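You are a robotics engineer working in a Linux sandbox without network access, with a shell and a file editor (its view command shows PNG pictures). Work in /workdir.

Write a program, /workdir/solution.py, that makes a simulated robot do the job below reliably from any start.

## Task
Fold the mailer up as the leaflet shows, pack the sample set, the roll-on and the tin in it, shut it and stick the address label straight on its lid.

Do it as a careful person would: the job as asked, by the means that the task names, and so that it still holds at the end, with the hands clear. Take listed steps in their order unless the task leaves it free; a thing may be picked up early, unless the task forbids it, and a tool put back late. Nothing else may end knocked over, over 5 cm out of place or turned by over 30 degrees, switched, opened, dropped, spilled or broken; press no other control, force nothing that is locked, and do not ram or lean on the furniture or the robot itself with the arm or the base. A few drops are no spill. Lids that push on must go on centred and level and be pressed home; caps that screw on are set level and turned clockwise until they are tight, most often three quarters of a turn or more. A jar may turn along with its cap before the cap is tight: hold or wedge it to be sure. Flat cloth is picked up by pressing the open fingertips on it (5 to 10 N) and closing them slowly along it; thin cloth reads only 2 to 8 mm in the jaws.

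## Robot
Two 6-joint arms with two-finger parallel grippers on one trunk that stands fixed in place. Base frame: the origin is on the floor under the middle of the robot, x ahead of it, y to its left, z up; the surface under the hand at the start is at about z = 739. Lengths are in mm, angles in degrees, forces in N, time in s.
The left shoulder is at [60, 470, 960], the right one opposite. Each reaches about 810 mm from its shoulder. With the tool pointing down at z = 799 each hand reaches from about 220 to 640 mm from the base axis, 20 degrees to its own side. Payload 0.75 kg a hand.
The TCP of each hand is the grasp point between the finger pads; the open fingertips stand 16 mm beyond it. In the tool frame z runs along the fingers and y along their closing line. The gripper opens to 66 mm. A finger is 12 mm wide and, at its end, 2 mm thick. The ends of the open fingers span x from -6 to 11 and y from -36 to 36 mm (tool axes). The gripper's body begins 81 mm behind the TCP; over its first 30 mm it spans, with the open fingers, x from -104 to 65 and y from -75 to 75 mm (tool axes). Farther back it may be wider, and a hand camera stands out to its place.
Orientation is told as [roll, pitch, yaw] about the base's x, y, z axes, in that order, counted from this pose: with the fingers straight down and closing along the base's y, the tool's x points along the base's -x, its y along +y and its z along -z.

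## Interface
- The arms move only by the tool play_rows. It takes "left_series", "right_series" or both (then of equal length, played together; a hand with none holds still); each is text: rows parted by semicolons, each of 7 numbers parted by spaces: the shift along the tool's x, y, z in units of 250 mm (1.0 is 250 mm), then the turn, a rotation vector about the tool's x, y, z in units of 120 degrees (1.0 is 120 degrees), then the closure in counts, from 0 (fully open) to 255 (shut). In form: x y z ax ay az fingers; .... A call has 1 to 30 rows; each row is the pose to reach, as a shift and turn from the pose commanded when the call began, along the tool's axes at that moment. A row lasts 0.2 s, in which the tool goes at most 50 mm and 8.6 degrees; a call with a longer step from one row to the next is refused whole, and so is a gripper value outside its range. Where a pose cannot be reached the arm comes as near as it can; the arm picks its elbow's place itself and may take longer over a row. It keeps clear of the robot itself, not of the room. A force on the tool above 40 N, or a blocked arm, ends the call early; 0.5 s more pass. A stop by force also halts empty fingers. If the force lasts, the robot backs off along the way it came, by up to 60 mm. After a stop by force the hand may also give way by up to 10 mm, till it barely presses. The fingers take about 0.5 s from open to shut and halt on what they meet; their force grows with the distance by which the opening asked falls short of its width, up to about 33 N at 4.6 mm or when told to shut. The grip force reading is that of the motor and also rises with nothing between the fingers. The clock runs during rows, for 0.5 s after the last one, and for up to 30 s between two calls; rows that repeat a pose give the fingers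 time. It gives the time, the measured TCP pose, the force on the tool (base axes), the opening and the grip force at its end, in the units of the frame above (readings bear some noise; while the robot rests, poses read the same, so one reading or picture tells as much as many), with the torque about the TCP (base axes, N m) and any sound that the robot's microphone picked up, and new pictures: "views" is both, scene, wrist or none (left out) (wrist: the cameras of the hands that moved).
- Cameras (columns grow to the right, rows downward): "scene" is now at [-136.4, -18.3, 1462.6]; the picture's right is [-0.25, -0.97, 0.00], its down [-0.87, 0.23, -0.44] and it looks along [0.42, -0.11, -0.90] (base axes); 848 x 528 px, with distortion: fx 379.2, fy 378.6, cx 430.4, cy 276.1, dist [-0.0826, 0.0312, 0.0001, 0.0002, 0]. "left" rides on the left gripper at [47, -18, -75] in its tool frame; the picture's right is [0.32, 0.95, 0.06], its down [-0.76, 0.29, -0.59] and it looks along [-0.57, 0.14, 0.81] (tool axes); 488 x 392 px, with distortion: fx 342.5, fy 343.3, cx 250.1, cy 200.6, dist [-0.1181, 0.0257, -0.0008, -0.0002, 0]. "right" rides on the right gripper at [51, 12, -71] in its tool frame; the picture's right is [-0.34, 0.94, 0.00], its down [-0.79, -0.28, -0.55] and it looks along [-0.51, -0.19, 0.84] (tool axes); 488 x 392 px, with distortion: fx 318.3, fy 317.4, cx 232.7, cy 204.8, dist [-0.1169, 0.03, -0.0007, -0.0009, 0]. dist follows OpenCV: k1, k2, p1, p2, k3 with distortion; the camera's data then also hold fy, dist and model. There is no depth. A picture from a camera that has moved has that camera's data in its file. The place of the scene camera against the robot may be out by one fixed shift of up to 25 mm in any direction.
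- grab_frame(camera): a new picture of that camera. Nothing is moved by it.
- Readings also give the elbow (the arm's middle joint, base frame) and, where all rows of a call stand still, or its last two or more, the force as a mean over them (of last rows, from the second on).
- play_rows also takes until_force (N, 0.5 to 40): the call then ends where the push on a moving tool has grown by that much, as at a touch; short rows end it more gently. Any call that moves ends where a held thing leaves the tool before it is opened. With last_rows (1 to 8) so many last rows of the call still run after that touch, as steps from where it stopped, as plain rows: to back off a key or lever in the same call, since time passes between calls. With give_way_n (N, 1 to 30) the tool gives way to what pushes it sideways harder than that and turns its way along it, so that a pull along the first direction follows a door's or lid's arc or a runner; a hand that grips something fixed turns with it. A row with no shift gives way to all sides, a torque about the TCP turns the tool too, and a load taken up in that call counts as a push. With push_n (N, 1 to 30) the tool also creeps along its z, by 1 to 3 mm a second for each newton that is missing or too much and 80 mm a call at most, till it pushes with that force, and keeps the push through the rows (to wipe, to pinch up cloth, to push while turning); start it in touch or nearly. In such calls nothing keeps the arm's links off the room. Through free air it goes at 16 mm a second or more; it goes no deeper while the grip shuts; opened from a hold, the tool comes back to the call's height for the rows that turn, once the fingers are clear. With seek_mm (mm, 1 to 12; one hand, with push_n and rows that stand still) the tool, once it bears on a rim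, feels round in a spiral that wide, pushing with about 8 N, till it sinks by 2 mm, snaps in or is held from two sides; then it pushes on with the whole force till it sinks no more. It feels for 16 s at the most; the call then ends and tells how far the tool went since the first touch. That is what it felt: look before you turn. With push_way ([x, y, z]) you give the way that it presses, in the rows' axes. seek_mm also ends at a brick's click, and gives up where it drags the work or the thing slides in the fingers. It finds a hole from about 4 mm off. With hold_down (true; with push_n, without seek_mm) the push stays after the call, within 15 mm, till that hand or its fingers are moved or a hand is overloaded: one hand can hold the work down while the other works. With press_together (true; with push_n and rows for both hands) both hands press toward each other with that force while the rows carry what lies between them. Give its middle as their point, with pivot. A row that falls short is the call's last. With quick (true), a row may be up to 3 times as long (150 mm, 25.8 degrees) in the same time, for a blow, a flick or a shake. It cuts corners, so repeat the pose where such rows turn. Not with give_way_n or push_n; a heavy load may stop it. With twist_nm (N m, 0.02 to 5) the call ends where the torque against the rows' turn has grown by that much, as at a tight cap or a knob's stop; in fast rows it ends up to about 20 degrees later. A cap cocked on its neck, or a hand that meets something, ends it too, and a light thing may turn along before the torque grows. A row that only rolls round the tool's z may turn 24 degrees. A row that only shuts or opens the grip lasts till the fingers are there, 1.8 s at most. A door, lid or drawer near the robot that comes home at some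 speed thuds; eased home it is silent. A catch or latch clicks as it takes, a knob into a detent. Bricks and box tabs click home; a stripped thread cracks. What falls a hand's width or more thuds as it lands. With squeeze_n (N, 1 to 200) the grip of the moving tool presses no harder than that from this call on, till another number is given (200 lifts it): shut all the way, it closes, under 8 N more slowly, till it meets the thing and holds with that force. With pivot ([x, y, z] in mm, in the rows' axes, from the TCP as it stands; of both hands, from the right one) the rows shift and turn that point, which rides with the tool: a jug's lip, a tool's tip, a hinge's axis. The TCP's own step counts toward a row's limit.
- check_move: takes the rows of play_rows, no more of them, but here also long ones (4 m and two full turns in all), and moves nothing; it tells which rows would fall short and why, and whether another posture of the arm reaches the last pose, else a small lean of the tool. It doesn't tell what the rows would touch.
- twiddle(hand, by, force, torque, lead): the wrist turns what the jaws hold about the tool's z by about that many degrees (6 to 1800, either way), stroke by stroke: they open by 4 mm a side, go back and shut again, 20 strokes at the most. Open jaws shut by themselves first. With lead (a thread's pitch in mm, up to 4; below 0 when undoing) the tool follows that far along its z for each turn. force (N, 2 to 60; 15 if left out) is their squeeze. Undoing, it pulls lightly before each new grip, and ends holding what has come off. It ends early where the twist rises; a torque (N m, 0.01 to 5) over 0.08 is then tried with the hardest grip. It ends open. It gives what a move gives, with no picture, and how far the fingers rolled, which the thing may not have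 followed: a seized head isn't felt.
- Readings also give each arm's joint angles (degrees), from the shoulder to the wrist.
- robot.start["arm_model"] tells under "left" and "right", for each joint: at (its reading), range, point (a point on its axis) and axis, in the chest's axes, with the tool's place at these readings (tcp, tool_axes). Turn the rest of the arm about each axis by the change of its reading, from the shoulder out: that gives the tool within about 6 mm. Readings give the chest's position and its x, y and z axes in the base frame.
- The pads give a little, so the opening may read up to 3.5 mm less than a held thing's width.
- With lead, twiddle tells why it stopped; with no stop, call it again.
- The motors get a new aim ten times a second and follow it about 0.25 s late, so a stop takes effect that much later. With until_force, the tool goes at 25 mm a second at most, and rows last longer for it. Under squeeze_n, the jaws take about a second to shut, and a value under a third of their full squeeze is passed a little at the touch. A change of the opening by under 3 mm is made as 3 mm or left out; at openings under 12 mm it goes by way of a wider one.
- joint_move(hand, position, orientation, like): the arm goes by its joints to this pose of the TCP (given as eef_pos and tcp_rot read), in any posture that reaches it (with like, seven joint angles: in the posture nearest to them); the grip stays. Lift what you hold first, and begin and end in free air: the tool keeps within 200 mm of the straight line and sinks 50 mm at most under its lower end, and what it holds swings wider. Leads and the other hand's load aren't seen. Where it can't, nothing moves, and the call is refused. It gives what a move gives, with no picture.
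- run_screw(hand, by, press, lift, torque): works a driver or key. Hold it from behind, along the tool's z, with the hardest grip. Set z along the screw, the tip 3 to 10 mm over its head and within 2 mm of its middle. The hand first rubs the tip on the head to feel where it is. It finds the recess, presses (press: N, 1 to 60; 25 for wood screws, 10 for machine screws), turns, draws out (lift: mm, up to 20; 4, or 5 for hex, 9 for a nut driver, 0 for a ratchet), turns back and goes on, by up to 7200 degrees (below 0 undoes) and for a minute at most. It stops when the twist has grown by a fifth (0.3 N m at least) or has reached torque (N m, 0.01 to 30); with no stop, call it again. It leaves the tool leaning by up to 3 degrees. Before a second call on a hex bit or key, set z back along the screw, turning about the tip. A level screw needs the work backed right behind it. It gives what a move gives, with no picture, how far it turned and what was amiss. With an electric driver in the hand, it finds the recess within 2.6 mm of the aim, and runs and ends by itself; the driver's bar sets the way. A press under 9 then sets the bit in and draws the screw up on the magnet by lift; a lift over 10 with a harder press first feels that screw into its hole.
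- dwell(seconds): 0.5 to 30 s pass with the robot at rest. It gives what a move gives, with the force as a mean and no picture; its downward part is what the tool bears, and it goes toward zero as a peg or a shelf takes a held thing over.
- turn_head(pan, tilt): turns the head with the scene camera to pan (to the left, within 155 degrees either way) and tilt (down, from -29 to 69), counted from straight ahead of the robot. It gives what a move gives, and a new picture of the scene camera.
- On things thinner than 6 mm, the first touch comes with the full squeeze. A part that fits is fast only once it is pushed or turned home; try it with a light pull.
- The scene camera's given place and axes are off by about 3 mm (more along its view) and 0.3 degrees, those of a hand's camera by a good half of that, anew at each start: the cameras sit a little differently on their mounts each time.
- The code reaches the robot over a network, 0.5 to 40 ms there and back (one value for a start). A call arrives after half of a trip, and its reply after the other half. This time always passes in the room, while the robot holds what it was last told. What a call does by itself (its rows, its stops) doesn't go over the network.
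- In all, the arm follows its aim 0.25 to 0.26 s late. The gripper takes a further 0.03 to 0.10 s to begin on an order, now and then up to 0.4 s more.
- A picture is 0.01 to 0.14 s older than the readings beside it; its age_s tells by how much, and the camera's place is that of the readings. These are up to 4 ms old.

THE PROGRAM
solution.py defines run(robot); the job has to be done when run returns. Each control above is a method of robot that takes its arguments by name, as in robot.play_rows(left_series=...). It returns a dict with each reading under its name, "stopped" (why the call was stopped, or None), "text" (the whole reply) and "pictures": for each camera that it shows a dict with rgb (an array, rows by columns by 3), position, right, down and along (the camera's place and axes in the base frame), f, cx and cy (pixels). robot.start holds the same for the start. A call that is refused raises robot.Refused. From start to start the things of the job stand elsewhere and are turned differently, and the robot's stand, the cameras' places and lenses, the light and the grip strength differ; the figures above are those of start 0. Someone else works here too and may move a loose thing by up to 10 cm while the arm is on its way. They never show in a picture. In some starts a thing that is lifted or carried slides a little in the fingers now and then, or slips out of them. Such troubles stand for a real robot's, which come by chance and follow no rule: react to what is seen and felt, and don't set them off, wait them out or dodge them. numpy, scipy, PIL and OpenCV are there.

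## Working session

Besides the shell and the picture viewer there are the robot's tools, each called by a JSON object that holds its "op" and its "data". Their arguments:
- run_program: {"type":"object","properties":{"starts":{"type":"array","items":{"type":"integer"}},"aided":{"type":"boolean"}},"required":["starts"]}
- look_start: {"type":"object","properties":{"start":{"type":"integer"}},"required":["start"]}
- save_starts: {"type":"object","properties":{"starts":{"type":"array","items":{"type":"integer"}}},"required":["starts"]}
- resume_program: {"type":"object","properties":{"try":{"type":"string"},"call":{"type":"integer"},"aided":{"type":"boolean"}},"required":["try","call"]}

Start 0 reads:
time_s: 0.0
left_eef_pos: [407.4, 250.1, 967.4]
left_tcp_rot: [0.8, 1.1, -0.1]
left_force: [0.4, 0.4, 0.6]
left_wrist_torque: [0.0, 0.02, 0.03]
left_opening: 66.0
left_gripper_force: 0.0
left_joint angles: [32.3, 12.8, 0.0, 91.1, 0.0, 77.5, 32.2]
left_elbow: [165.1, 402.8, 1239.1]
right_eef_pos: [336.1, -105.5, 1016.0]
right_tcp_rot: [-1.0, 0.8, 0.3]
right_force: [0.0, 0.7, -0.3]
right_wrist_torque: [-0.03, 0.04, 0.02]
right_opening: 66.0
right_gripper_force: 0.1
right_joint angles: [52.8, 20.7, 0.0, 70.1, 0.1, 90.6, 52.5]
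right_elbow: [158.0, -341.0, 1220.2]
chest position: [-0.1, -0.0, 960.2]
chest axes: [[1.0, -0.0001, 0.0], [0.0001, 1.0, 0.0], [0.0, 0.0, 1.0]]
head pan, tilt: [-14.5, 64.0]
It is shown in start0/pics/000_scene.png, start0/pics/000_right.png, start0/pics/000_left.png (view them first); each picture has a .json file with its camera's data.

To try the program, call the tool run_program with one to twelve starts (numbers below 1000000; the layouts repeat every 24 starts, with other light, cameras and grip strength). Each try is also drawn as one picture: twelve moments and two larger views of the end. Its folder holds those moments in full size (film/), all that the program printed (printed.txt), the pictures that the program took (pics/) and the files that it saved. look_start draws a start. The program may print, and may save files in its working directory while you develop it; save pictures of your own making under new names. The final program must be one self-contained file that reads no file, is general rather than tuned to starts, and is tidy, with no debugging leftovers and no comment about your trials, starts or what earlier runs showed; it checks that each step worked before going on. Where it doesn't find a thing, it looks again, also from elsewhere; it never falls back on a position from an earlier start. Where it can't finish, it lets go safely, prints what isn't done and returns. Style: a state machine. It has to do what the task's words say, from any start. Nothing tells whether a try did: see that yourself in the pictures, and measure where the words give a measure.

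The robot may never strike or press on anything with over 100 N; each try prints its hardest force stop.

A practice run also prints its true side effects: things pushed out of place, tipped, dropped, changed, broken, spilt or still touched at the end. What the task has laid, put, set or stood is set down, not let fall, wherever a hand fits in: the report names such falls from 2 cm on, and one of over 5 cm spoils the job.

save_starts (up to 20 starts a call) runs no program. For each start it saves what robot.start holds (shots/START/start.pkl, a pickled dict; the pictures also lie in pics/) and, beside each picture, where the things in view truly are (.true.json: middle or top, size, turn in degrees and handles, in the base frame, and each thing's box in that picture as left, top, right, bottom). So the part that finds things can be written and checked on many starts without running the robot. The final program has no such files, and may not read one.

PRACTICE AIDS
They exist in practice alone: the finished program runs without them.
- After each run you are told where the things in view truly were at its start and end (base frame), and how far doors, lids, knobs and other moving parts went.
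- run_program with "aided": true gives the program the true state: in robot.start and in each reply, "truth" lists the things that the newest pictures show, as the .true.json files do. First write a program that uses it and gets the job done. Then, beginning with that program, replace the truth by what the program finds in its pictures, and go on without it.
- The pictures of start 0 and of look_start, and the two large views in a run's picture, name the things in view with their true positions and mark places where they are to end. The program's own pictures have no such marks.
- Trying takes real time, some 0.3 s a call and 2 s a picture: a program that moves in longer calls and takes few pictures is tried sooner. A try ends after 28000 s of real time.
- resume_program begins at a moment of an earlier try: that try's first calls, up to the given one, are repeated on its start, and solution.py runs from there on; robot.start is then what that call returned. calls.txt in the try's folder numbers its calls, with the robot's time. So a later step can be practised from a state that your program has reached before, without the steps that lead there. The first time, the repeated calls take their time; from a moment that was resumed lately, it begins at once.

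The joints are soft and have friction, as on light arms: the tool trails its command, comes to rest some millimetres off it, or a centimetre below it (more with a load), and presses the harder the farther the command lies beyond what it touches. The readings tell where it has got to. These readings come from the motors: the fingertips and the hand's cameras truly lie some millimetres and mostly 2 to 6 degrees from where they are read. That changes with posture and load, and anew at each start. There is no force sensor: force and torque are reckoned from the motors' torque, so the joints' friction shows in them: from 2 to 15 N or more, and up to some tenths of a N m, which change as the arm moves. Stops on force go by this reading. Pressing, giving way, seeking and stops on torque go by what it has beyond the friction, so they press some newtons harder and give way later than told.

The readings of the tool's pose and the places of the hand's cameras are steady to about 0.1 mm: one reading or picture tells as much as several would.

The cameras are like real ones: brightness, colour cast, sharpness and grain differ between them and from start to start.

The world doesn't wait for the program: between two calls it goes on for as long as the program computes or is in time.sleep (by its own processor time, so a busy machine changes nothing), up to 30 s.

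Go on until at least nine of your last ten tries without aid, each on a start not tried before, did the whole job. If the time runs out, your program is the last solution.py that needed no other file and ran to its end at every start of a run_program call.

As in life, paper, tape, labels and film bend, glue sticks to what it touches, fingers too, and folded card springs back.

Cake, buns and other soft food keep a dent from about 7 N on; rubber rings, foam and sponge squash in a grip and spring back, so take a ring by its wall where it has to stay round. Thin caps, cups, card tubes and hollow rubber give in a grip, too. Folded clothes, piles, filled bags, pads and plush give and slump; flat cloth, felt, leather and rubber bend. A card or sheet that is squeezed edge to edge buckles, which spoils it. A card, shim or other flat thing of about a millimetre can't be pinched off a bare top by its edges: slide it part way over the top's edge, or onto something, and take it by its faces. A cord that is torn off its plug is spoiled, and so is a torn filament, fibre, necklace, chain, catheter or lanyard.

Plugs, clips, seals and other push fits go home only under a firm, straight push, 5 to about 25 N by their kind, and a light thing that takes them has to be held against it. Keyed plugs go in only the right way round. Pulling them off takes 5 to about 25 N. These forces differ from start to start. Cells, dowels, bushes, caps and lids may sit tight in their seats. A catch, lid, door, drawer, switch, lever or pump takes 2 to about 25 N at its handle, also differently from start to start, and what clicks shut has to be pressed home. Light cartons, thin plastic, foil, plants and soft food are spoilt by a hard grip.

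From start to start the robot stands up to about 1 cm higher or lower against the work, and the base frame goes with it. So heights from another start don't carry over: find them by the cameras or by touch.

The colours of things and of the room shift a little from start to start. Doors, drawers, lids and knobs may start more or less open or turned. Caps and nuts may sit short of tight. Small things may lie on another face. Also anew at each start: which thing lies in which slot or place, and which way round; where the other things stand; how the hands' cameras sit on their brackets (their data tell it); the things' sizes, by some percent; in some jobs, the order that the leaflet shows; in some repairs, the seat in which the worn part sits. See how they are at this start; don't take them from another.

```bash
cd /workdir && ls -laR . | head -50 && cat start0/pics/*.json && nproc && free -g && python3 -V
```

```text
.:
total 16
drwxr-xr-x  4 agent agent 4096 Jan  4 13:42 .
drwxr-xr-x 22 root  root  4096 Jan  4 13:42 ..
drwxr-xr-x  2 agent agent 4096 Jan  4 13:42 pics
drwxr-xr-x  3 agent agent 4096 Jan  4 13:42 start0

./pics:
total 8
drwxr-xr-x 2 agent agent 4096 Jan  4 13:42 .
drwxr-xr-x 4 agent agent 4096 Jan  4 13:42 ..

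./start0:
total 12
drwxr-xr-x 3 agent agent 4096 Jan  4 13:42 .
drwxr-xr-x 4 agent agent 4096 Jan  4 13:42 ..
drwxr-xr-x 2 agent agent 4096 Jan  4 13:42 pics

./start0/pics:
total 1060
drwxr-xr-x 2 agent agent   4096 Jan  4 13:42 .
drwxr-xr-x 3 agent agent   4096 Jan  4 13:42 ..
-rw-r--r-- 1 agent agent    276 Jan  1  1970 000_left.json
-rw-r--r-- 1 agent agent 230571 Jan  1  1970 000_left.png
-rw-r--r-- 1 agent agent    276 Jan  1  1970 000_right.json
-rw-r--r-- 1 agent agent 223644 Jan  1  1970 000_right.png
-rw-r--r-- 1 agent agent    274 Jan  1  1970 000_scene.json
-rw-r--r-- 1 agent agent 605926 Jan  1  1970 000_scene.png
{"position": [361.8, 231.3, 1043.0], "right": [-0.3145, 0.9486, -0.0361], "down": [0.769, 0.2768, 0.5762], "along": [0.5565, 0.1534, -0.8166], "f": 342.5, "cx": 250.1, "cy": 200.6, "fy": 343.3, "dist": [-0.1181, 0.0257, -0.0008, -0.0002, 0], "model": "radial", "age_s": 0.112}{"position": [286.9, -94.0, 1088.3], "right": [0.3365, 0.9413, -0.0253], "down": [0.7976, -0.2706, 0.5392], "along": [0.5007, -0.2016, -0.8418], "f": 318.3, "cx": 232.7, "cy": 204.8, "fy": 317.4, "dist": [-0.1169, 0.03, -0.0007, -0.0009, 0], "model": "radial", "age_s": 0.127}{"position": [-136.4, -18.3, 1462.6], "right": [-0.2513, -0.9679, 0.0], "down": [-0.87, 0.2258, -0.4384], "along": [0.4243, -0.1101, -0.8988], "f": 379.2, "cx": 430.4, "cy": 276.1, "fy": 378.6, "dist": [-0.0826, 0.0312, 0.0001, 0.0002, 0], "model": "radial", "age_s": 0.104}2
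               total        used        free      shared  buff/cache   available
Mem:               3           0           3           0           0           3
Swap:              0           0           0
Python 3.13.15
```

View /workdir/start0/pics/000_scene.png

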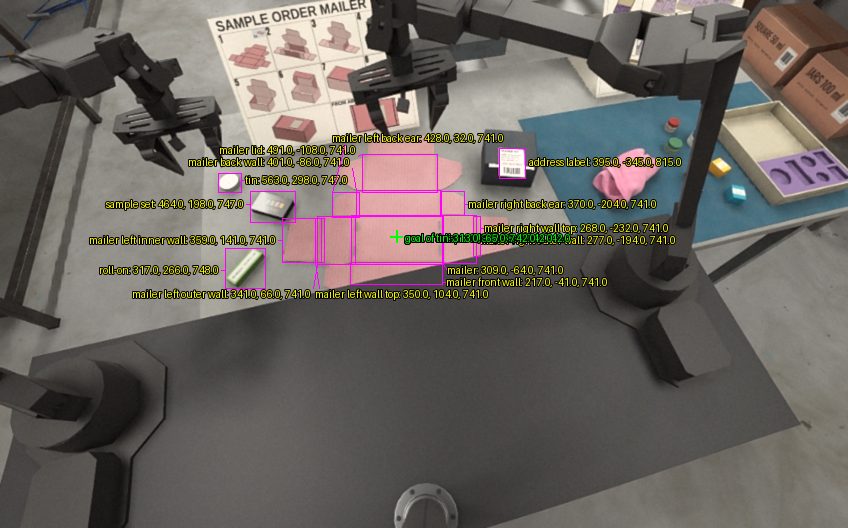

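View /workdir/start0/pics/000_right.png

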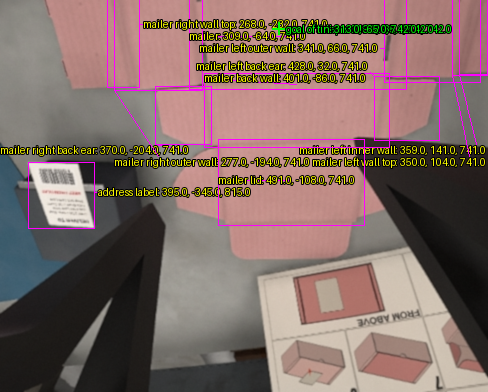

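View /workdir/start0/pics/000_left.png

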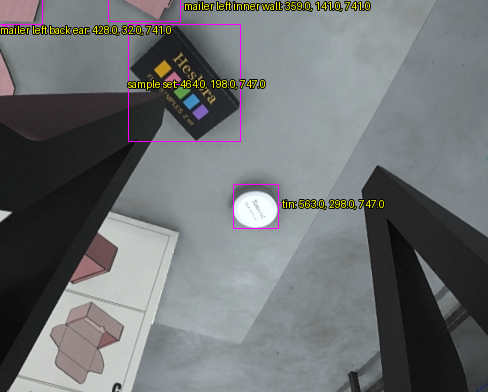

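{"op": "save_starts", "data": {"starts": [0,1,2,3,4,5,6,7,8,9,10,11]}}

```text
shots/0: start.pkl, pics/000_scene.true.json, pics/000_right.true.json, pics/000_left.true.json
shots/1: start.pkl, pics/000_scene.true.json, pics/000_right.true.json, pics/000_left.true.json
shots/2: start.pkl, pics/000_scene.true.json, pics/000_right.true.json, pics/000_left.true.json
shots/3: start.pkl, pics/000_scene.true.json, pics/000_right.true.json, pics/000_left.true.json
shots/4: start.pkl, pics/000_scene.true.json, pics/000_right.true.json, pics/000_left.true.json
shots/5: start.pkl, pics/000_scene.true.json, pics/000_right.true.json, pics/000_left.true.json
shots/6: start.pkl, pics/000_scene.true.json, pics/000_right.true.json, pics/000_left.true.json
shots/7: start.pkl, pics/000_scene.true.json, pics/000_right.true.json, pics/000_left.true.json
shots/8: start.pkl, pics/000_scene.true.json, pics/000_right.true.json, pics/000_left.true.json
shots/9: start.pkl, pics/000_scene.true.json, pics/000_right.true.json, pics/000_left.true.json
shots/10: start.pkl, pics/000_scene.true.json, pics/000_right.true.json, pics/000_left.true.json
shots/11: start.pkl, pics/000_scene.true.json, pics/000_right.true.json, pics/000_left.true.json
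```

```bash
cd /workdir && ls -R shots/0 && cat shots/0/pics/000_scene.true.json && python3 -c "
import pickle
d=pickle.load(open('shots/0/start.pkl','rb'))
for k,v in d.items():
    if k!='pictures': print(k,v)
for k,v in d['pictures'].items(): print(k,{a:(b if a!='rgb' else b.shape) for a,b in v.items()})
"; pip list 2>/dev/null
```

```text
shots/0:
pics
start.pkl

shots/0/pics:
000_left.json
000_left.png
000_left.true.json
000_right.json
000_right.png
000_right.true.json
000_scene.json
000_scene.png
000_scene.true.json
{"time_s": 0.0, "things": [{"name": "mailer", "centre": [309.0, -64.0, 741.0], "size": [196.0, 118.0, 3.0], "yaw": -104.0, "tilt": 0, "foot_top_z": [739.0, 742.0], "box": [351, 215, 443, 264]}, {"name": "sample set", "centre": [464.0, 198.0, 747.0], "size": [85.0, 52.0, 16.0], "yaw": 57.0, "tilt": 0, "foot_top_z": [739.0, 755.0], "box": [250, 191, 295, 222]}, {"name": "mailer inside", "top": [313.0, -65.0, 742.0], "size": [152.0, 91.0], "yaw": -104.0}, {"name": "roll-on", "centre": [317.0, 266.0, 748.0], "size": [87.0, 29.0, 17.0], "yaw": -45.0, "tilt": 0, "foot_top_z": [739.0, 756.0], "box": [225, 248, 265, 288]}, {"name": "tin", "centre": [563.0, 298.0, 747.0], "size": [48.0, 48.0, 15.0], "yaw": 45.0, "tilt": 0, "foot_top_z": [739.0, 754.0], "box": [218, 173, 241, 192]}, {"name": "address label", "centre": [395.0, -345.0, 815.0], "size": [56.0, 80.0, 0.0], "yaw": -109.0, "tilt": 0, "foot_top_z": [814.0, 815.0], "box": [499, 148, 525, 178]}, {"name": "mailer left inner wall", "centre": [359.0, 141.0, 741.0], "handles": [[366.0, 168.0, 741.0]], "moves": "turns", "axis": [0.97, -0.24, 0.0], "pivot": [351.0, 107.0, 741.0], "now": 0.0, "shut_open": [90.0, 0.0], "box": [282, 218, 321, 262]}, {"name": "mailer left wall top", "centre": [350.0, 104.0, 741.0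], "moves": "turns", "axis": [0.97, -0.24, 0.0], "pivot": [349.0, 101.0, 741.0], "now": 0.0, "shut_open": [90.0, 0.0], "box": [315, 218, 324, 262]}, {"name": "mailer back wall", "centre": [401.0, -86.0, 741.0], "moves": "turns", "axis": [-0.24, -0.97, 0.0], "pivot": [366.0, -78.0, 741.0], "now": -0.0, "shut_open": [90.0, 0.0], "box": [356, 190, 441, 216]}, {"name": "mailer right back ear", "centre": [370.0, -204.0, 741.0], "handles": [[362.0, -223.0, 741.0]], "moves": "turns", "axis": [-0.97, 0.24, 0.0], "pivot": [379.0, -179.0, 741.0], "now": 0.0, "shut_open": [90.0, 0.0], "box": [440, 191, 464, 215]}, {"name": "mailer right outer wall", "centre": [277.0, -194.0, 741.0], "moves": "turns", "axis": [-0.97, 0.24, 0.0], "pivot": [285.0, -159.0, 741.0], "now": -0.0, "shut_open": [90.0, 0.0], "box": [442, 215, 476, 263]}, {"name": "mailer left outer wall", "centre": [341.0, 66.0, 741.0], "moves": "turns", "axis": [0.97, -0.24, 0.0], "pivot": [332.0, 32.0, 741.0], "now": -0.0, "shut_open": [90.0, 0.0], "box": [317, 216, 355, 264]}, {"name": "mailer right wall top", "centre": [268.0, -232.0, 741.0], "moves": "turns", "axis": [-0.97, 0.24, 0.0], "pivot": [268.0, -228.0, 741.0], "now": 0.0, "shut_open": [90.0, 0.0], "box": [473, 216, 480, 256]}, {"name": "mailer front wall", "centre": [217.0, -41.0, 741.0], "moves": "turns", "axis": [0.24, 0.97, 0.0], "pivot": [252.0, -50.0, 741.0], "now": 0.0, "shut_open": [90.0, 0.0], "box": [350, 262, 442, 284]}, {"name": "mailer lid", "centre": [491.0, -108.0, 741.0], "moves": "turns", "axis": [-0.24, -0.97, 0.0], "pivot": [435.0, -95.0, 741.0], "now": -0.0, "shut_open": [90.0, 0.0], "box": [362, 154, 437, 192]}, {"name": "mailer left back ear", "centre": [428.0, 32.0, 741.0], "handles": [[429.0, 53.0, 741.0]], "moves": "turns", "axis": [0.97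, -0.24, 0.0], "pivot": [424.0, 6.0, 741.0], "now": 0.0, "shut_open": [90.0, 0.0], "box": [332, 192, 359, 217]}]}stopped None
text time_s: 0.0
left_eef_pos: [407.4, 250.1, 967.4]
left_tcp_rot: [0.8, 1.1, -0.1]
left_force: [0.4, 0.4, 0.6]
left_wrist_torque: [0.0, 0.02, 0.03]
left_opening: 66.0
left_gripper_force: 0.0
left_joint angles: [32.3, 12.8, 0.0, 91.1, 0.0, 77.5, 32.2]
left_elbow: [165.1, 402.8, 1239.1]
right_eef_pos: [336.1, -105.5, 1016.0]
right_tcp_rot: [-1.0, 0.8, 0.3]
right_force: [0.0, 0.7, -0.3]
right_wrist_torque: [-0.03, 0.04, 0.02]
right_opening: 66.0
right_gripper_force: 0.1
right_joint angles: [52.8, 20.7, 0.0, 70.1, 0.1, 90.6, 52.5]
right_elbow: [158.0, -341.0, 1220.2]
chest position: [-0.1, -0.0, 960.2]
chest axes: [[1.0, -0.0001, 0.0], [0.0001, 1.0, 0.0], [0.0, 0.0, 1.0]]
head pan, tilt: [-14.5, 64.0]
time_s 0.0
left_eef_pos [407.4, 250.1, 967.4]
left_tcp_rot [0.8, 1.1, -0.1]
left_force [0.4, 0.4, 0.6]
left_wrist_torque [0.0, 0.02, 0.03]
left_opening 66.0
left_gripper_force 0.0
left_joint angles [32.3, 12.8, 0.0, 91.1, 0.0, 77.5, 32.2]
left_elbow [165.1, 402.8, 1239.1]
right_eef_pos [336.1, -105.5, 1016.0]
right_tcp_rot [-1.0, 0.8, 0.3]
right_force [0.0, 0.7, -0.3]
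right_wrist_torque [-0.03, 0.04, 0.02]
right_opening 66.0
right_gripper_force 0.1
right_joint angles [52.8, 20.7, 0.0, 70.1, 0.1, 90.6, 52.5]
right_elbow [158.0, -341.0, 1220.2]
chest position [-0.1, -0.0, 960.2]
chest axes [[1.0, -0.0001, 0.0], [0.0001, 1.0, 0.0], [0.0, 0.0, 1.0]]
head pan, tilt [-14.5, 64.0]
arm_model {'left': {'at': [32.33, 12.83, 0.0, 91.1, -0.02, 77.47, 32.19], 'range': [[-175.0, 175.0], [-104.0, 70.0], [0.0, 0.0], [2.0, 178.0], [-175.0, 175.0], [-105.0, 126.0], [-175.0, 175.0]], 'point': [[60.0, 470.0, -48.1], [60.0, 470.0, 0.0], [60.0, 470.0, 0.0], [165.3, 403.3, 279.3], [329.4, 299.5, 231.2], [411.4, 247.6, 207.1], [409.3, 249.0, 102.4]], 'axis': [[0.0, 0.0, -1.0], [0.5347, 0.845, 0.0], [0.0, 0.0, 0.0], [0.5347, 0.845, 0.0], [-0.8202, 0.519, 0.2406], [0.5348, 0.845, 0.0003], [0.0203, -0.0132, 0.9997]], 'slides': [False, False, False, False, False, False, False], 'tcp': [407.4, 250.3, 7.4], 'tool_axes': [[-0.9998, 0.0015, 0.0195], [0.0018, 0.9999, 0.0132], [-0.0195, 0.0132, -0.9997]]}, 'right': {'at': [52.83, 20.69, 0.0, 70.08, 0.08, 90.56, 52.46], 'range': [[-175.0, 175.0], [-104.0, 70.0], [0.0, 0.0], [2.0, 178.0], [-175.0, 175.0], [-105.0, 126.0], [-175.0, 175.0]], 'point': [[60.0, -470.0, -48.0], [60.0, -470.0, 0.0], [60.0, -470.0, 0.0], [157.7, -341.1, 259.6], [278.5, -181.8, 256.9], [339.0, -102.1, 255.6], [337.4, -104.0, 150.9]], 'axis': [[0.0, 0.0, 1.0], [-0.7968, 0.6042, 0.0], [0.0, 0.0, 0.0], [-0.7968, 0.6042, 0.0], [0.6042, 0.7967, -0.0134], [-0.7968, 0.6042, 0.0014], [-0.0152, -0.0176, -0.9997]], 'slides': [False, False, False, False, False, False, False], 'tcp': [336.0, -105.6, 55.9], 'tool_axes': [[-0.9999, -0.0054, 0.0145], [-0.0057, 0.9998, -0.0176], [-0.0144, -0.0176, -0.9997]]}}
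scene {'position': array([-136.4,  -18.3, 1462.6]), 'right': array([-0.2513, -0.9679,  0.    ]), 'down': array([-0.87  ,  0.2258, -0.4384]), 'along': array([ 0.4243, -0.1101, -0.8988]), 'f': 379.2, 'cx': 430.4, 'cy': 276.1, 'fy': 378.6, 'dist': array([-0.0826,  0.0312,  0.0001,  0.0002,  0.    ]), 'model': 'radial', 'age_s': 0.104, 'rgb': (528, 848, 3)}
right {'position': array([ 286.9,  -94. , 1088.3]), 'right': array([ 0.3365,  0.9413, -0.0253]), 'down': array([ 0.7976, -0.2706,  0.5392]), 'along': array([ 0.5007, -0.2016, -0.8418]), 'f': 318.3, 'cx': 232.7, 'cy': 204.8, 'fy': 317.4, 'dist': array([-0.1169,  0.03  , -0.0007, -0.0009,  0.    ]), 'model': 'radial', 'age_s': 0.127, 'rgb': (392, 488, 3)}
left {'position': array([ 361.8,  231.3, 1043. ]), 'right': array([-0.3145,  0.9486, -0.0361]), 'down': array([0.769 , 0.2768, 0.5762]), 'along': array([ 0.5565,  0.1534, -0.8166]), 'f': 342.5, 'cx': 250.1, 'cy': 200.6, 'fy': 343.3, 'dist': array([-0.1181,  0.0257, -0.0008, -0.0002,  0.    ]), 'model': 'radial', 'age_s': 0.112, 'rgb': (392, 488, 3)}
```

View /workdir/shots/0/pics/000_scene.png

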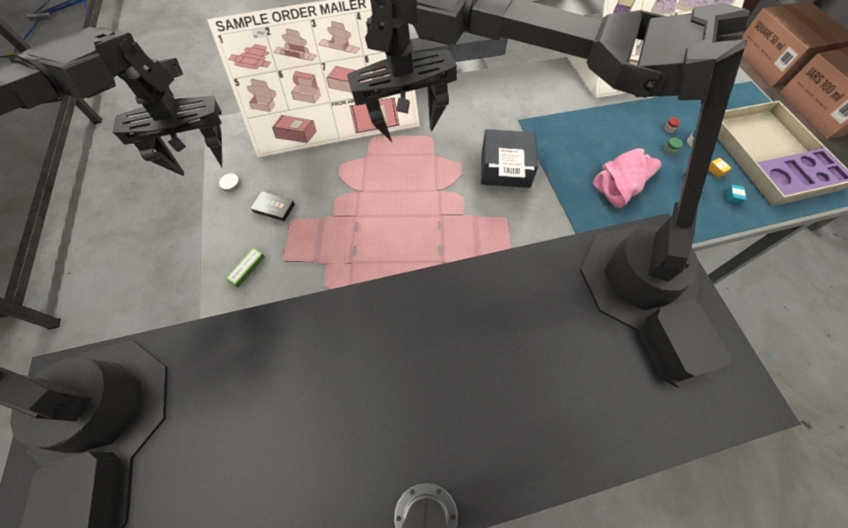

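```bash
cd /workdir && python3 -c "
import cv2, numpy as np
ims=[cv2.imread(f'shots/{i}/pics/000_scene.png')[:340,100:740] for i in range(12)]
cv2.imwrite('pics/m.png', np.vstack([np.hstack(ims[i*3:i*3+3]) for i in range(4)]))
import json
for i in range(12):
    seen={}
    for c in ['scene','left','right']:
        for t in json.load(open(f'shots/{i}/pics/000_{c}.true.json'))['things']:
            seen[t['name']]=t
    print(i, [(n,seen[n].get('centre',seen[n].get('top')),seen[n].get('size'),seen[n].get('yaw')) for n in ['mailer','mailer inside','sample set','roll-on','tin','address label'] if n in seen])
    if i==0: a=set(seen)
    for n in seen:
        if n not in a: print('    ',seen[n]); a.add(n)
"; python3 -c "import cv2,scipy,numpy;print(cv2.__version__,scipy.__version__,numpy.__version__)"; python3 -c "import mujoco"; python3 -c "import matplotlib"
```

```text
0 [('mailer', [309.0, -64.0, 741.0], [196.0, 118.0, 3.0], -104.0), ('mailer inside', [313.0, -65.0, 742.0], [152.0, 91.0], -104.0), ('sample set', [464.0, 198.0, 747.0], [85.0, 52.0, 16.0], 57.0), ('roll-on', [317.0, 266.0, 748.0], [87.0, 29.0, 17.0], -45.0), ('tin', [563.0, 298.0, 747.0], [48.0, 48.0, 15.0], 45.0), ('address label', [395.0, -345.0, 815.0], [56.0, 80.0, 0.0], -109.0)]
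1 [('mailer', [313.0, -30.0, 736.0], [196.0, 118.0, 3.0], -92.0), ('mailer inside', [317.0, -30.0, 737.0], [152.0, 91.0], -92.0), ('sample set', [516.0, 222.0, 742.0], [85.0, 52.0, 16.0], 88.0), ('roll-on', [388.0, 293.0, 743.0], [86.0, 29.0, 17.0], -89.0), ('tin', [230.0, 226.0, 742.0], [52.0, 52.0, 16.0], -37.0), ('address label', [429.0, -353.0, 809.0], [56.0, 80.0, 0.0], -64.0)]
     {'name': 'mailer right front ear', 'centre': [215.0, -148.0, 736.0], 'handles': [[219.0, -169.0, 736.0]], 'moves': 'turns', 'axis': [-1.0, 0.03, 0.0], 'pivot': [214.0, -122.0, 736.0], 'now': -0.0, 'shut_open': [90.0, 0.0], 'box': [147, -7, 206, 19]}
     {'name': 'mailer right inner wall', 'centre': [305.0, -241.0, 736.0], 'handles': [[304.0, -268.0, 736.0]], 'moves': 'turns', 'axis': [-1.0, 0.03, 0.0], 'pivot': [307.0, -206.0, 736.0], 'now': 0.0, 'shut_open': [90.0, 0.0], 'box': [79, 32, 173, 136]}
     {'name': 'mailer left front ear', 'centre': [224.0, 94.0, 736.0], 'handles': [[228.0, 115.0, 736.0]], 'moves': 'turns', 'axis': [1.0, -0.03, 0.0], 'pivot': [221.0, 68.0, 736.0], 'now': -0.0, 'shut_open': [90.0, 0.0]}
2 [('mailer', [315.0, -145.0, 733.0], [196.0, 118.0, 3.0], -105.0), ('mailer inside', [319.0, -146.0, 735.0], [152.0, 91.0], -105.0), ('sample set', [534.0, 1.0, 740.0], [85.0, 52.0, 16.0], -124.0), ('roll-on', [581.0, 124.0, 740.0], [92.0, 31.0, 17.0], -154.0), ('tin', [327.0, 152.0, 739.0], [50.0, 50.0, 15.0], 53.0), ('address label', [487.0, -443.0, 807.0], [56.0, 80.0, 0.0], -127.0)]
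     {'name': 'mailer right lid wing', 'centre': [467.0, -303.0, 733.0], 'handles': [[470.0, -332.0, 733.0]], 'moves': 'turns', 'axis': [-0.97, 0.26, 0.0], 'pivot': [472.0, -277.0, 733.0], 'now': 0.0, 'shut_open': [90.0, 0.0], 'box': [223, 66, 277, 149]}
3 [('mailer', [299.0, -94.0, 739.0], [196.0, 118.0, 3.0], -110.0), ('mailer inside', [303.0, -95.0, 740.0], [152.0, 91.0], -110.0), ('sample set', [258.0, 148.0, 745.0], [85.0, 52.0, 16.0], -150.0), ('roll-on', [559.0, 128.0, 745.0], [93.0, 31.0, 16.0], 41.0), ('tin', [407.0, 166.0, 745.0], [49.0, 49.0, 16.0], 37.0), ('address label', [394.0, -421.0, 812.0], [56.0, 80.0, 0.0], -113.0)]
4 [('mailer', [293.0, -57.0, 733.0], [196.0, 118.0, 3.0], -77.0), ('mailer inside', [297.0, -56.0, 734.0], [152.0, 91.0], -77.0), ('sample set', [572.0, 235.0, 739.0], [85.0, 52.0, 16.0], 12.0), ('roll-on', [450.0, 205.0, 739.0], [92.0, 31.0, 15.0], -68.0), ('tin', [287.0, 223.0, 739.0], [46.0, 46.0, 15.0], -86.0), ('address label', [467.0, -390.0, 807.0], [56.0, 80.0, 0.0], -63.0)]
5 [('mailer', [307.0, 11.0, 747.0], [196.0, 118.0, 3.0], -60.0), ('mailer inside', [311.0, 13.0, 748.0], [152.0, 91.0], -60.0), ('sample set', [546.0, 281.0, 753.0], [85.0, 52.0, 16.0], 144.0), ('roll-on', [366.0, 305.0, 753.0], [96.0, 32.0, 16.0], 157.0), ('tin', [291.0, 273.0, 754.0], [48.0, 48.0, 17.0], -108.0), ('address label', [414.0, -347.0, 820.0], [56.0, 80.0, 0.0], -95.0)]
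     {'name': 'mailer left lid wing', 'centre': [413.0, 202.0, 747.0], 'handles': [[410.0, 232.0, 747.0]], 'moves': 'turns', 'axis': [0.87, 0.5, 0.0], 'pivot': [425.0, 179.0, 747.0], 'now': 0.0, 'shut_open': [90.0, 0.0], 'box': [409, 58, 473, 117]}
     {'name': 'mailer tuck flap', 'centre': [547.0, 148.0, 747.0], 'handles': [[568.0, 160.0, 747.0]], 'moves': 'turns', 'axis': [0.5, -0.87, 0.0], 'pivot': [519.0, 132.0, 747.0], 'now': -0.0, 'shut_open': [90.0, 0.0], 'box': [342, 177, 371, 206]}
6 [('mailer', [319.0, -123.0, 739.0], [196.0, 118.0, 3.0], -93.0), ('mailer inside', [323.0, -123.0, 740.0], [152.0, 91.0], -93.0), ('sample set', [458.0, 139.0, 745.0], [85.0, 52.0, 16.0], 5.0), ('roll-on', [575.0, 141.0, 745.0], [93.0, 31.0, 15.0], -42.0), ('tin', [327.0, 273.0, 745.0], [49.0, 49.0, 16.0], 152.0), ('address label', [470.0, -358.0, 813.0], [56.0, 80.0, 0.0], -128.0)]
7 [('mailer', [302.0, -187.0, 735.0], [196.0, 118.0, 3.0], -69.0), ('mailer inside', [306.0, -185.0, 736.0], [152.0, 91.0], -69.0), ('sample set', [472.0, 148.0, 741.0], [85.0, 52.0, 16.0], 94.0), ('roll-on', [600.0, 120.0, 741.0], [87.0, 29.0, 17.0], 126.0), ('tin', [365.0, 51.0, 741.0], [46.0, 46.0, 16.0], -89.0), ('address label', [470.0, -496.0, 808.0], [56.0, 80.0, 0.0], -65.0)]
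8 [('mailer', [284.0, -26.0, 748.0], [196.0, 118.0, 3.0], -94.0), ('mailer inside', [288.0, -26.0, 750.0], [152.0, 91.0], -94.0), ('sample set', [412.0, 245.0, 755.0], [85.0, 52.0, 16.0], 113.0), ('roll-on', [555.0, 265.0, 755.0], [88.0, 29.0, 17.0], -30.0), ('tin', [284.0, 275.0, 755.0], [47.0, 47.0, 16.0], 27.0), ('address label', [416.0, -389.0, 822.0], [56.0, 80.0, 0.0], -81.0)]
9 [('mailer', [262.0, -52.0, 732.0], [196.0, 118.0, 3.0], -126.0), ('mailer inside', [265.0, -54.0, 734.0], [152.0, 91.0], -126.0), ('sample set', [572.0, 109.0, 739.0], [85.0, 52.0, 16.0], 55.0), ('roll-on', [447.0, 184.0, 739.0], [97.0, 32.0, 16.0], -39.0), ('tin', [259.0, 183.0, 739.0], [46.0, 46.0, 16.0], 109.0), ('address label', [542.0, -378.0, 806.0], [56.0, 80.0, 0.0], -79.0)]
10 [('mailer', [261.0, -97.0, 733.0], [196.0, 118.0, 3.0], -75.0), ('mailer inside', [265.0, -96.0, 735.0], [152.0, 91.0], -75.0), ('sample set', [447.0, 176.0, 740.0], [85.0, 52.0, 16.0], -167.0), ('roll-on', [577.0, 78.0, 739.0], [97.0, 32.0, 15.0], 128.0), ('tin', [378.0, 246.0, 739.0], [52.0, 52.0, 15.0], -71.0), ('address label', [574.0, -323.0, 807.0], [56.0, 80.0, 0.0], -93.0)]
11 [('mailer', [297.0, -207.0, 741.0], [196.0, 118.0, 3.0], -68.0), ('mailer inside', [300.0, -205.0, 743.0], [152.0, 91.0], -68.0), ('sample set', [500.0, 32.0, 748.0], [85.0, 52.0, 16.0], -92.0), ('roll-on', [367.0, 103.0, 748.0], [90.0, 30.0, 16.0], -45.0), ('tin', [517.0, 150.0, 748.0], [49.0, 49.0, 17.0], 43.0), ('address label', [570.0, -426.0, 815.0], [56.0, 80.0, 0.0], -94.0)]
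4.12.0 1.16.1 2.3.5Traceback (most recent call last):
  File "<string>", line 1, in <module>
    import matplotlib
ModuleNotFoundError: No module named 'matplotlib'
```

View /workdir/pics/m.png

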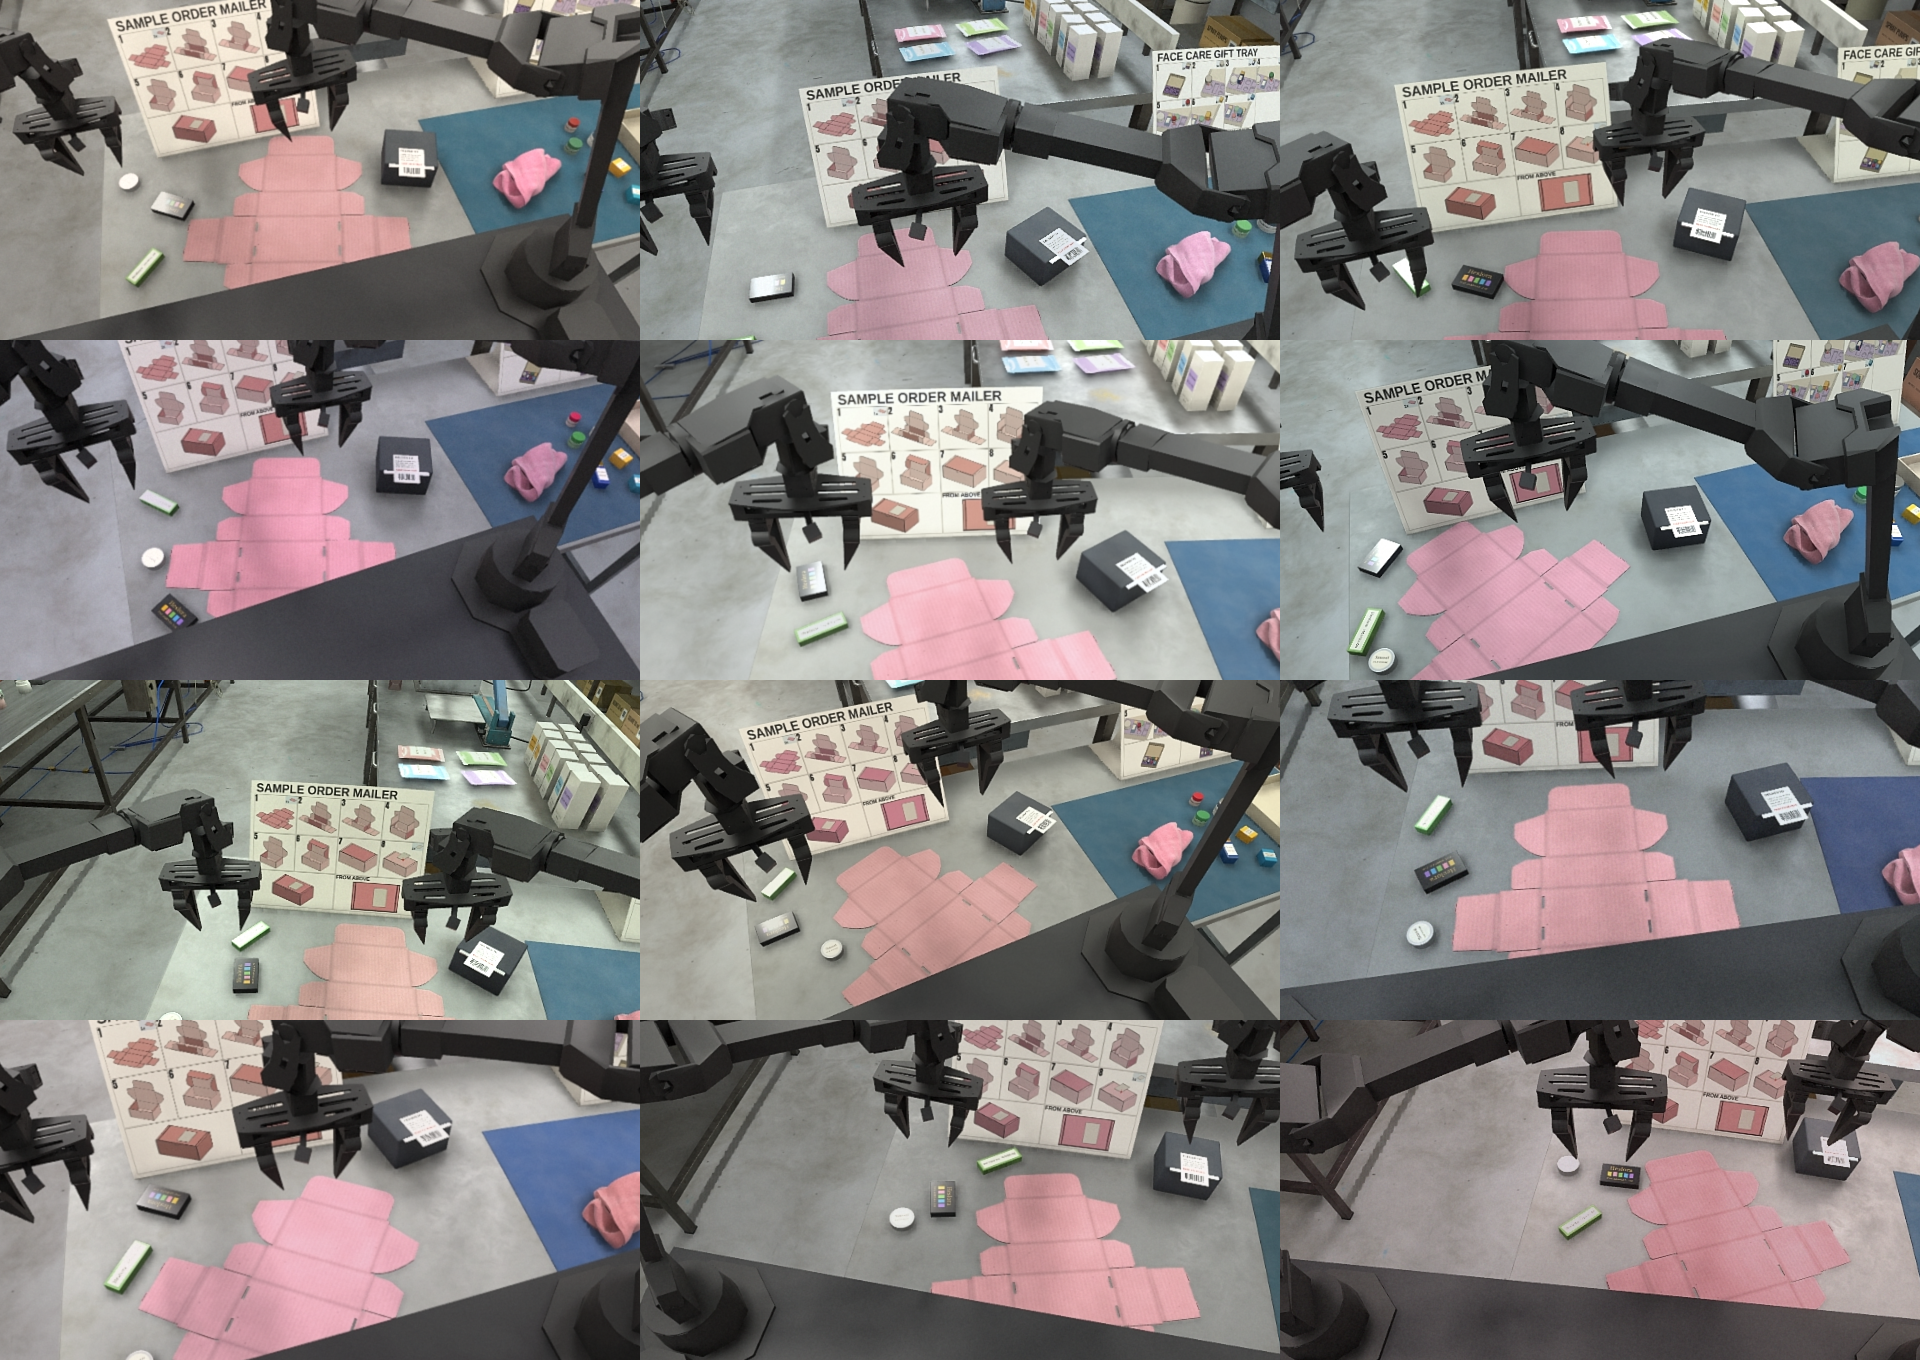

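```bash
cd /workdir && python3 - <<'E'
import importlib.metadata as m
print(sorted((d.metadata['Name'],d.version) for d in m.distributions()))
import cv2
a=cv2.imread('shots/2/pics/000_scene.png')[55:235,205:445]
cv2.imwrite('pics/m.png',cv2.resize(a,None,fx=5,fy=5,interpolation=cv2.INTER_CUBIC))
E
which gcc g++ cc
```

```text
[('PyOpenGL', '3.1.10'), ('absl-py', '2.2.2'), ('etils', '1.12.0'), ('fsspec', '2024.12.0'), ('glfw', '2.10.0'), ('importlib_resources', '6.4.4'), ('mujoco', '3.10.0'), ('numpy', '2.3.5'), ('opencv-python-headless', '4.12.0.88'), ('pillow', '12.3.0'), ('scipy', '1.16.1'), ('typing_extensions', '4.15.0'), ('zipp', '3.21.0')]which: no gcc in (/usr/local/sbin:/usr/local/bin:/usr/sbin:/usr/bin:/sbin:/bin)
which: no g++ in (/usr/local/sbin:/usr/local/bin:/usr/sbin:/usr/bin:/sbin:/bin)
which: no cc in (/usr/local/sbin:/usr/local/bin:/usr/sbin:/usr/bin:/sbin:/bin)
```

View /workdir/pics/m.png

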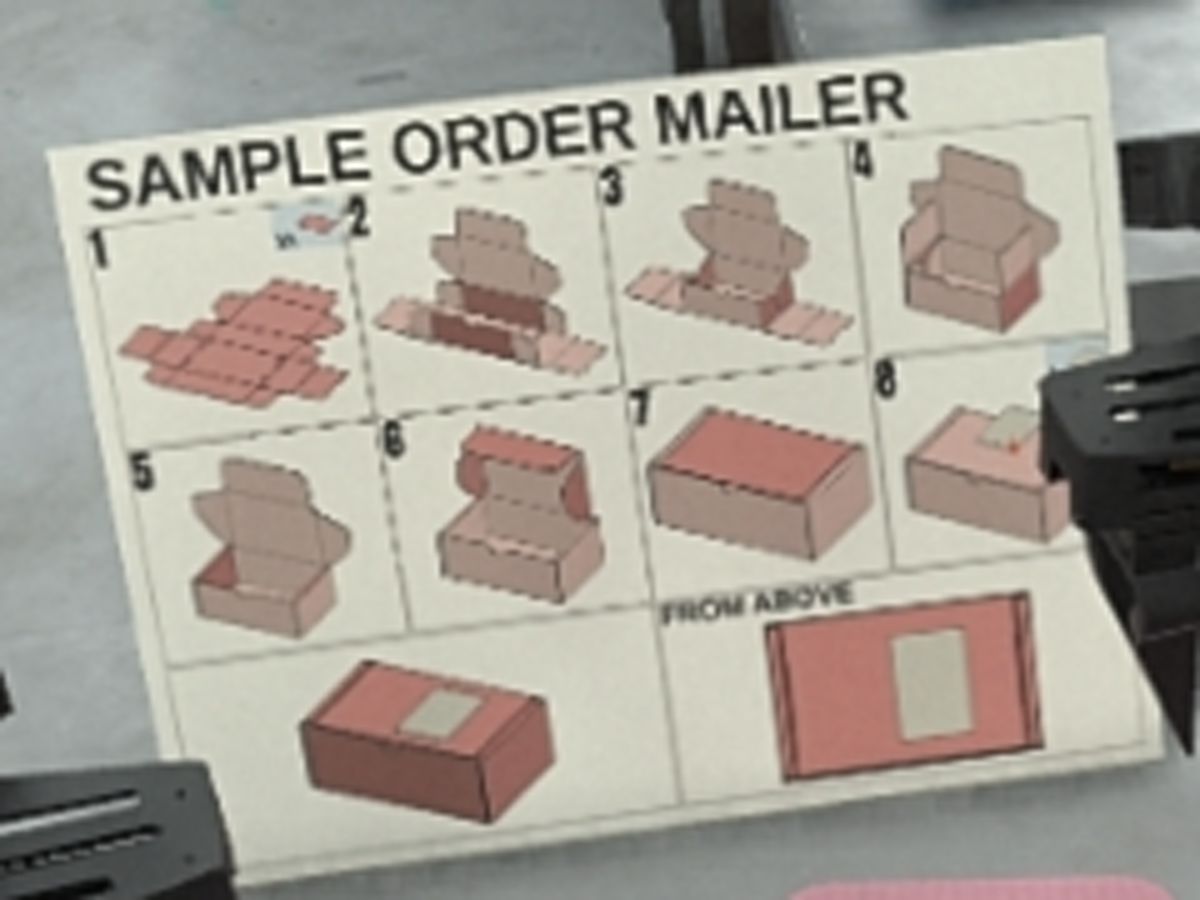

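```bash
cd /workdir && cat > solution.py <<'E'
import os, time
import numpy as np
def run(robot):
    print(os.getcwd(), os.listdir('.'))
    print([k for k in robot.start])
    t=time.time()
    r=robot.turn_head(pan=0, tilt=55)
    print(r['text'], time.time()-t)
    print({k:(v if k!='rgb' else v.shape) for k,v in r['pictures']['scene'].items()})
    rows=';'.join(f'0 {-0.15*i} 0 0 0 0 0' for i in range(1,8))
    t=time.time()
    r=robot.play_rows(right_series=rows, views='both')
    print(r['text'], time.time()-t)
    print([k for k in r])
    for x in r['truth']: print(x)
    t=time.time()
    r=robot.check_move(right_series='0 4 0 0 0 0 0')
    print(r, time.time()-t)
    t=time.time()
    r=robot.dwell(seconds=10)
    print(r['text'], time.time()-t, len(r.get('truth',[])))
    r=robot.grab_frame(camera='left')
    print(r['text'], [k for k in r])
E
```

```text
(no output)
```

{"op": "run_program", "data": {"starts": [0], "aided": true}}

```text
start 0: the program ran to its end; ended at 14 s after 5 calls; force stops 0; side effects: none; picture: runs/002_start0/film.png
truly, at the start (base frame, mm): mailer middle [309.0, -64.0, 741.0], turned -104.0 degrees; sample set middle [464.0, 198.0, 747.0], turned 57.0 degrees; mailer inside top [313.0, -65.0, 742.0], turned -104.0 degrees; roll-on middle [317.0, 266.0, 748.0], turned -45.0 degrees; tin middle [563.0, 298.0, 747.0], turned 45.0 degrees; address label middle [395.0, -345.0, 815.0], turned -109.0 degrees; mailer left inner wall middle [359.0, 141.0, 741.0], turned to 0.0 degrees (shut 90.0, open 0.0); mailer left wall top middle [350.0, 104.0, 741.0], turned to 0.0 degrees (shut 90.0, open 0.0); mailer back wall middle [401.0, -86.0, 741.0], turned to -0.0 degrees (shut 90.0, open 0.0); mailer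 right back ear middle [370.0, -204.0, 741.0], turned to 0.0 degrees (shut 90.0, open 0.0); mailer right outer wall middle [277.0, -194.0, 741.0], turned to -0.0 degrees (shut 90.0, open 0.0); mailer left outer wall middle [341.0, 66.0, 741.0], turned to -0.0 degrees (shut 90.0, open 0.0); mailer right wall top middle [268.0, -232.0, 741.0], turned to 0.0 degrees (shut 90.0, open 0.0); mailer front wall middle [217.0, -41.0, 741.0], turned to 0.0 degrees (shut 90.0, open 0.0); mailer lid middle [491.0, -108.0, 741.0], turned to -0.0 degrees (shut 90.0, open 0.0); mailer left back ear middle [428.0, 32.0, 741.0], turned to 0.0 degrees (shut 90.0, open 0.0)
truly, at the end (base frame, mm): mailer middle [309.0, -64.0, 741.0], turned -104.0 degrees; sample set middle [464.0, 198.0, 747.0], turned 57.0 degrees; mailer inside top [313.0, -65.0, 742.0], turned -104.0 degrees; roll-on middle [317.0, 266.0, 748.0], turned -45.0 degrees; tin middle [563.0, 298.0, 747.0], turned 45.0 degrees; address label middle [395.0, -345.0, 815.0], turned -109.0 degrees; mailer left inner wall middle [359.0, 141.0, 741.0], turned to 0.0 degrees (shut 90.0, open 0.0); label feeder middle [436.0, -359.0, 777.0], turned -109.0 degrees; mailer left wall top middle [350.0, 104.0, 741.0], turned to 0.0 degrees (shut 90.0, open 0.0); mailer left outer wall middle [341.0, 66.0, 741.0], turned to -0.0 degrees (shut 90.0, open 0.0); mailer right inner wall middle [258.0, -269.0, 741.0], turned to 0.0 degrees (shut 90.0, open 0.0); mailer left back ear middle [428.0, 32.0, 741.0], turned to 0.0 degrees (shut 90.0, open 0.0); mailer right wall top middle [268.0, -232.0, 741.0], turned to 0.0 degrees (shut 90.0, open 0.0); mailer right back ear middle [370.0, -204.0, 741.0], turned to 0.0 degrees (shut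 90.0, open 0.0); mailer left front ear middle [247.0, 76.0, 741.0], turned to -0.0 degrees (shut 90.0, open 0.0); mailer right outer wall middle [277.0, -194.0, 741.0], turned to -0.0 degrees (shut 90.0, open 0.0)
truly, parts that move: mailer left inner wall turns from 90 (shut) to 0 (open) degrees: 0 at the start, 0 to 0 on the way, 0 at the end; mailer left wall top turns from 90 (shut) to 0 (open) degrees: 0 at the start, 0 to 0 on the way, 0 at the end; mailer back wall turns from 90 (shut) to 0 (open) degrees: -0 at the start, -0 to -0 on the way, -0 at the end; mailer right back ear turns from 90 (shut) to 0 (open) degrees: 0 at the start, 0 to 0 on the way, 0 at the end; mailer right outer wall turns from 90 (shut) to 0 (open) degrees: -0 at the start, -0 to -0 on the way, -0 at the end; mailer left outer wall turns from 90 (shut) to 0 (open) degrees: -0 at the start, -0 to -0 on the way, -0 at the end; mailer right wall top turns from 90 (shut) to 0 (open) degrees: 0 at the start, 0 to 0 on the way, 0 at the end; mailer front wall turns from 90 (shut) to 0 (open) degrees: 0 at the start, 0 to 0 on the way, 0 at the end
'mailer left wall top', 'centre': [350.0, 104.0, 741.0], 'moves': 'turns', 'axis': [0.97, -0.24, 0.0], 'pivot': [349.0, 101.0, 741.0], 'now': 0.0, 'shut_open': [90.0, 0.0]}, {'name': 'mailer left outer wall', 'centre': [341.0, 66.0, 741.0], 'moves': 'turns', 'axis': [0.97, -0.24, 0.0], 'pivot': [332.0, 32.0, 741.0], 'now': -0.0, 'shut_open': [90.0, 0.0]}, {'name': 'mailer right inner wall', 'centre': [258.0, -269.0, 741.0], 'handles': [[252.0, -295.0, 741.0]], 'moves': 'turns', 'axis': [-0.97, 0.24, 0.0], 'pivot': [267.0, -235.0, 741.0], 'now': 0.0, 'shut_open': [90.0, 0.0]}, {'name': 'mailer left back ear', 'centre': [428.0, 32.0, 741.0], 'handles':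 [[429.0, 53.0, 741.0]], 'moves': 'turns', 'axis': [0.97, -0.24, 0.0], 'pivot': [424.0, 6.0, 741.0], 'now': 0.0, 'shut_open': [90.0, 0.0]}, {'name': 'mailer right wall top', 'centre': [268.0, -232.0, 741.0], 'moves': 'turns', 'axis': [-0.97, 0.24, 0.0], 'pivot': [268.0, -228.0, 741.0], 'now': 0.0, 'shut_open': [90.0, 0.0]}, {'name': 'mailer right back ear', 'centre': [370.0, -204.0, 741.0], 'handles': [[362.0, -223.0, 741.0]], 'moves': 'turns', 'axis': [-0.97, 0.24, 0.0], 'pivot': [379.0, -179.0, 741.0], 'now': 0.0, 'shut_open': [90.0, 0.0]}, {'name': 'mailer left front ear', 'centre': [247.0, 76.0, 741.0], 'handles': [[256.0, 95.0, 741.0]], 'moves': 'turns', 'axis': [0.97, -0.24, 0.0], 'pivot': [239.0, 51.0, 741.0], 'now': -0.0, 'shut_open': [90.0, 0.0]}, {'name': 'mailer right outer wall', 'centre': [277.0, -194.0, 741.0], 'moves': 'turns', 'axis': [-0.97, 0.24, 0.0], 'pivot': [285.0, -159.0, 741.0], 'now': -0.0, 'shut_open': [90.0, 0.0]}], 'pictures': {}} 0.13371062278747559
time_s: 13.7
left_eef_pos: [406.9, 250.1, 967.4]
left_tcp_rot: [0.7, 1.3, -0.1]
left_force: [-1.3, 0.2, -0.5]
left_mean force: [-1.22, 0.7, -0.4]
left_wrist_torque: [0.0, -0.09, 0.0]
left_opening: 66.0
left_gripper_force: 0.1
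left_joint angles: [32.3, 12.8, 0.0, 91.1, 0.1, 77.6, 32.2]
left_elbow: [165.1, 402.8, 1239.1]
right_eef_pos: [339.6, -365.6, 1020.1]
right_tcp_rot: [-0.1, 1.2, 0.2]
right_force: [4.1, 1.8, 1.1]
right_mean force: [4.68, 2.26, 1.48]
right_wrist_torque: [-0.02, 0.05, -0.09]
right_opening: 66.0
right_gripper_force: 0.1
right_joint angles: [20.3, -10.1, 0.0, 108.9, 0.3, 82.4, 20.0]
right_elbow: [66.1, -468.0, 1265.9]
chest position: [-0.1, -0.0, 960.2]
chest axes: [[1.0, 0.0, 0.0], [0.0, 1.0, 0.0], [0.0, 0.0, 1.0]]
head pan, tilt: [0.0, 55.0] 6.4399192333221436 16
taken ['stopped', 'text', 'taken', 'truth', 'pictures']
```

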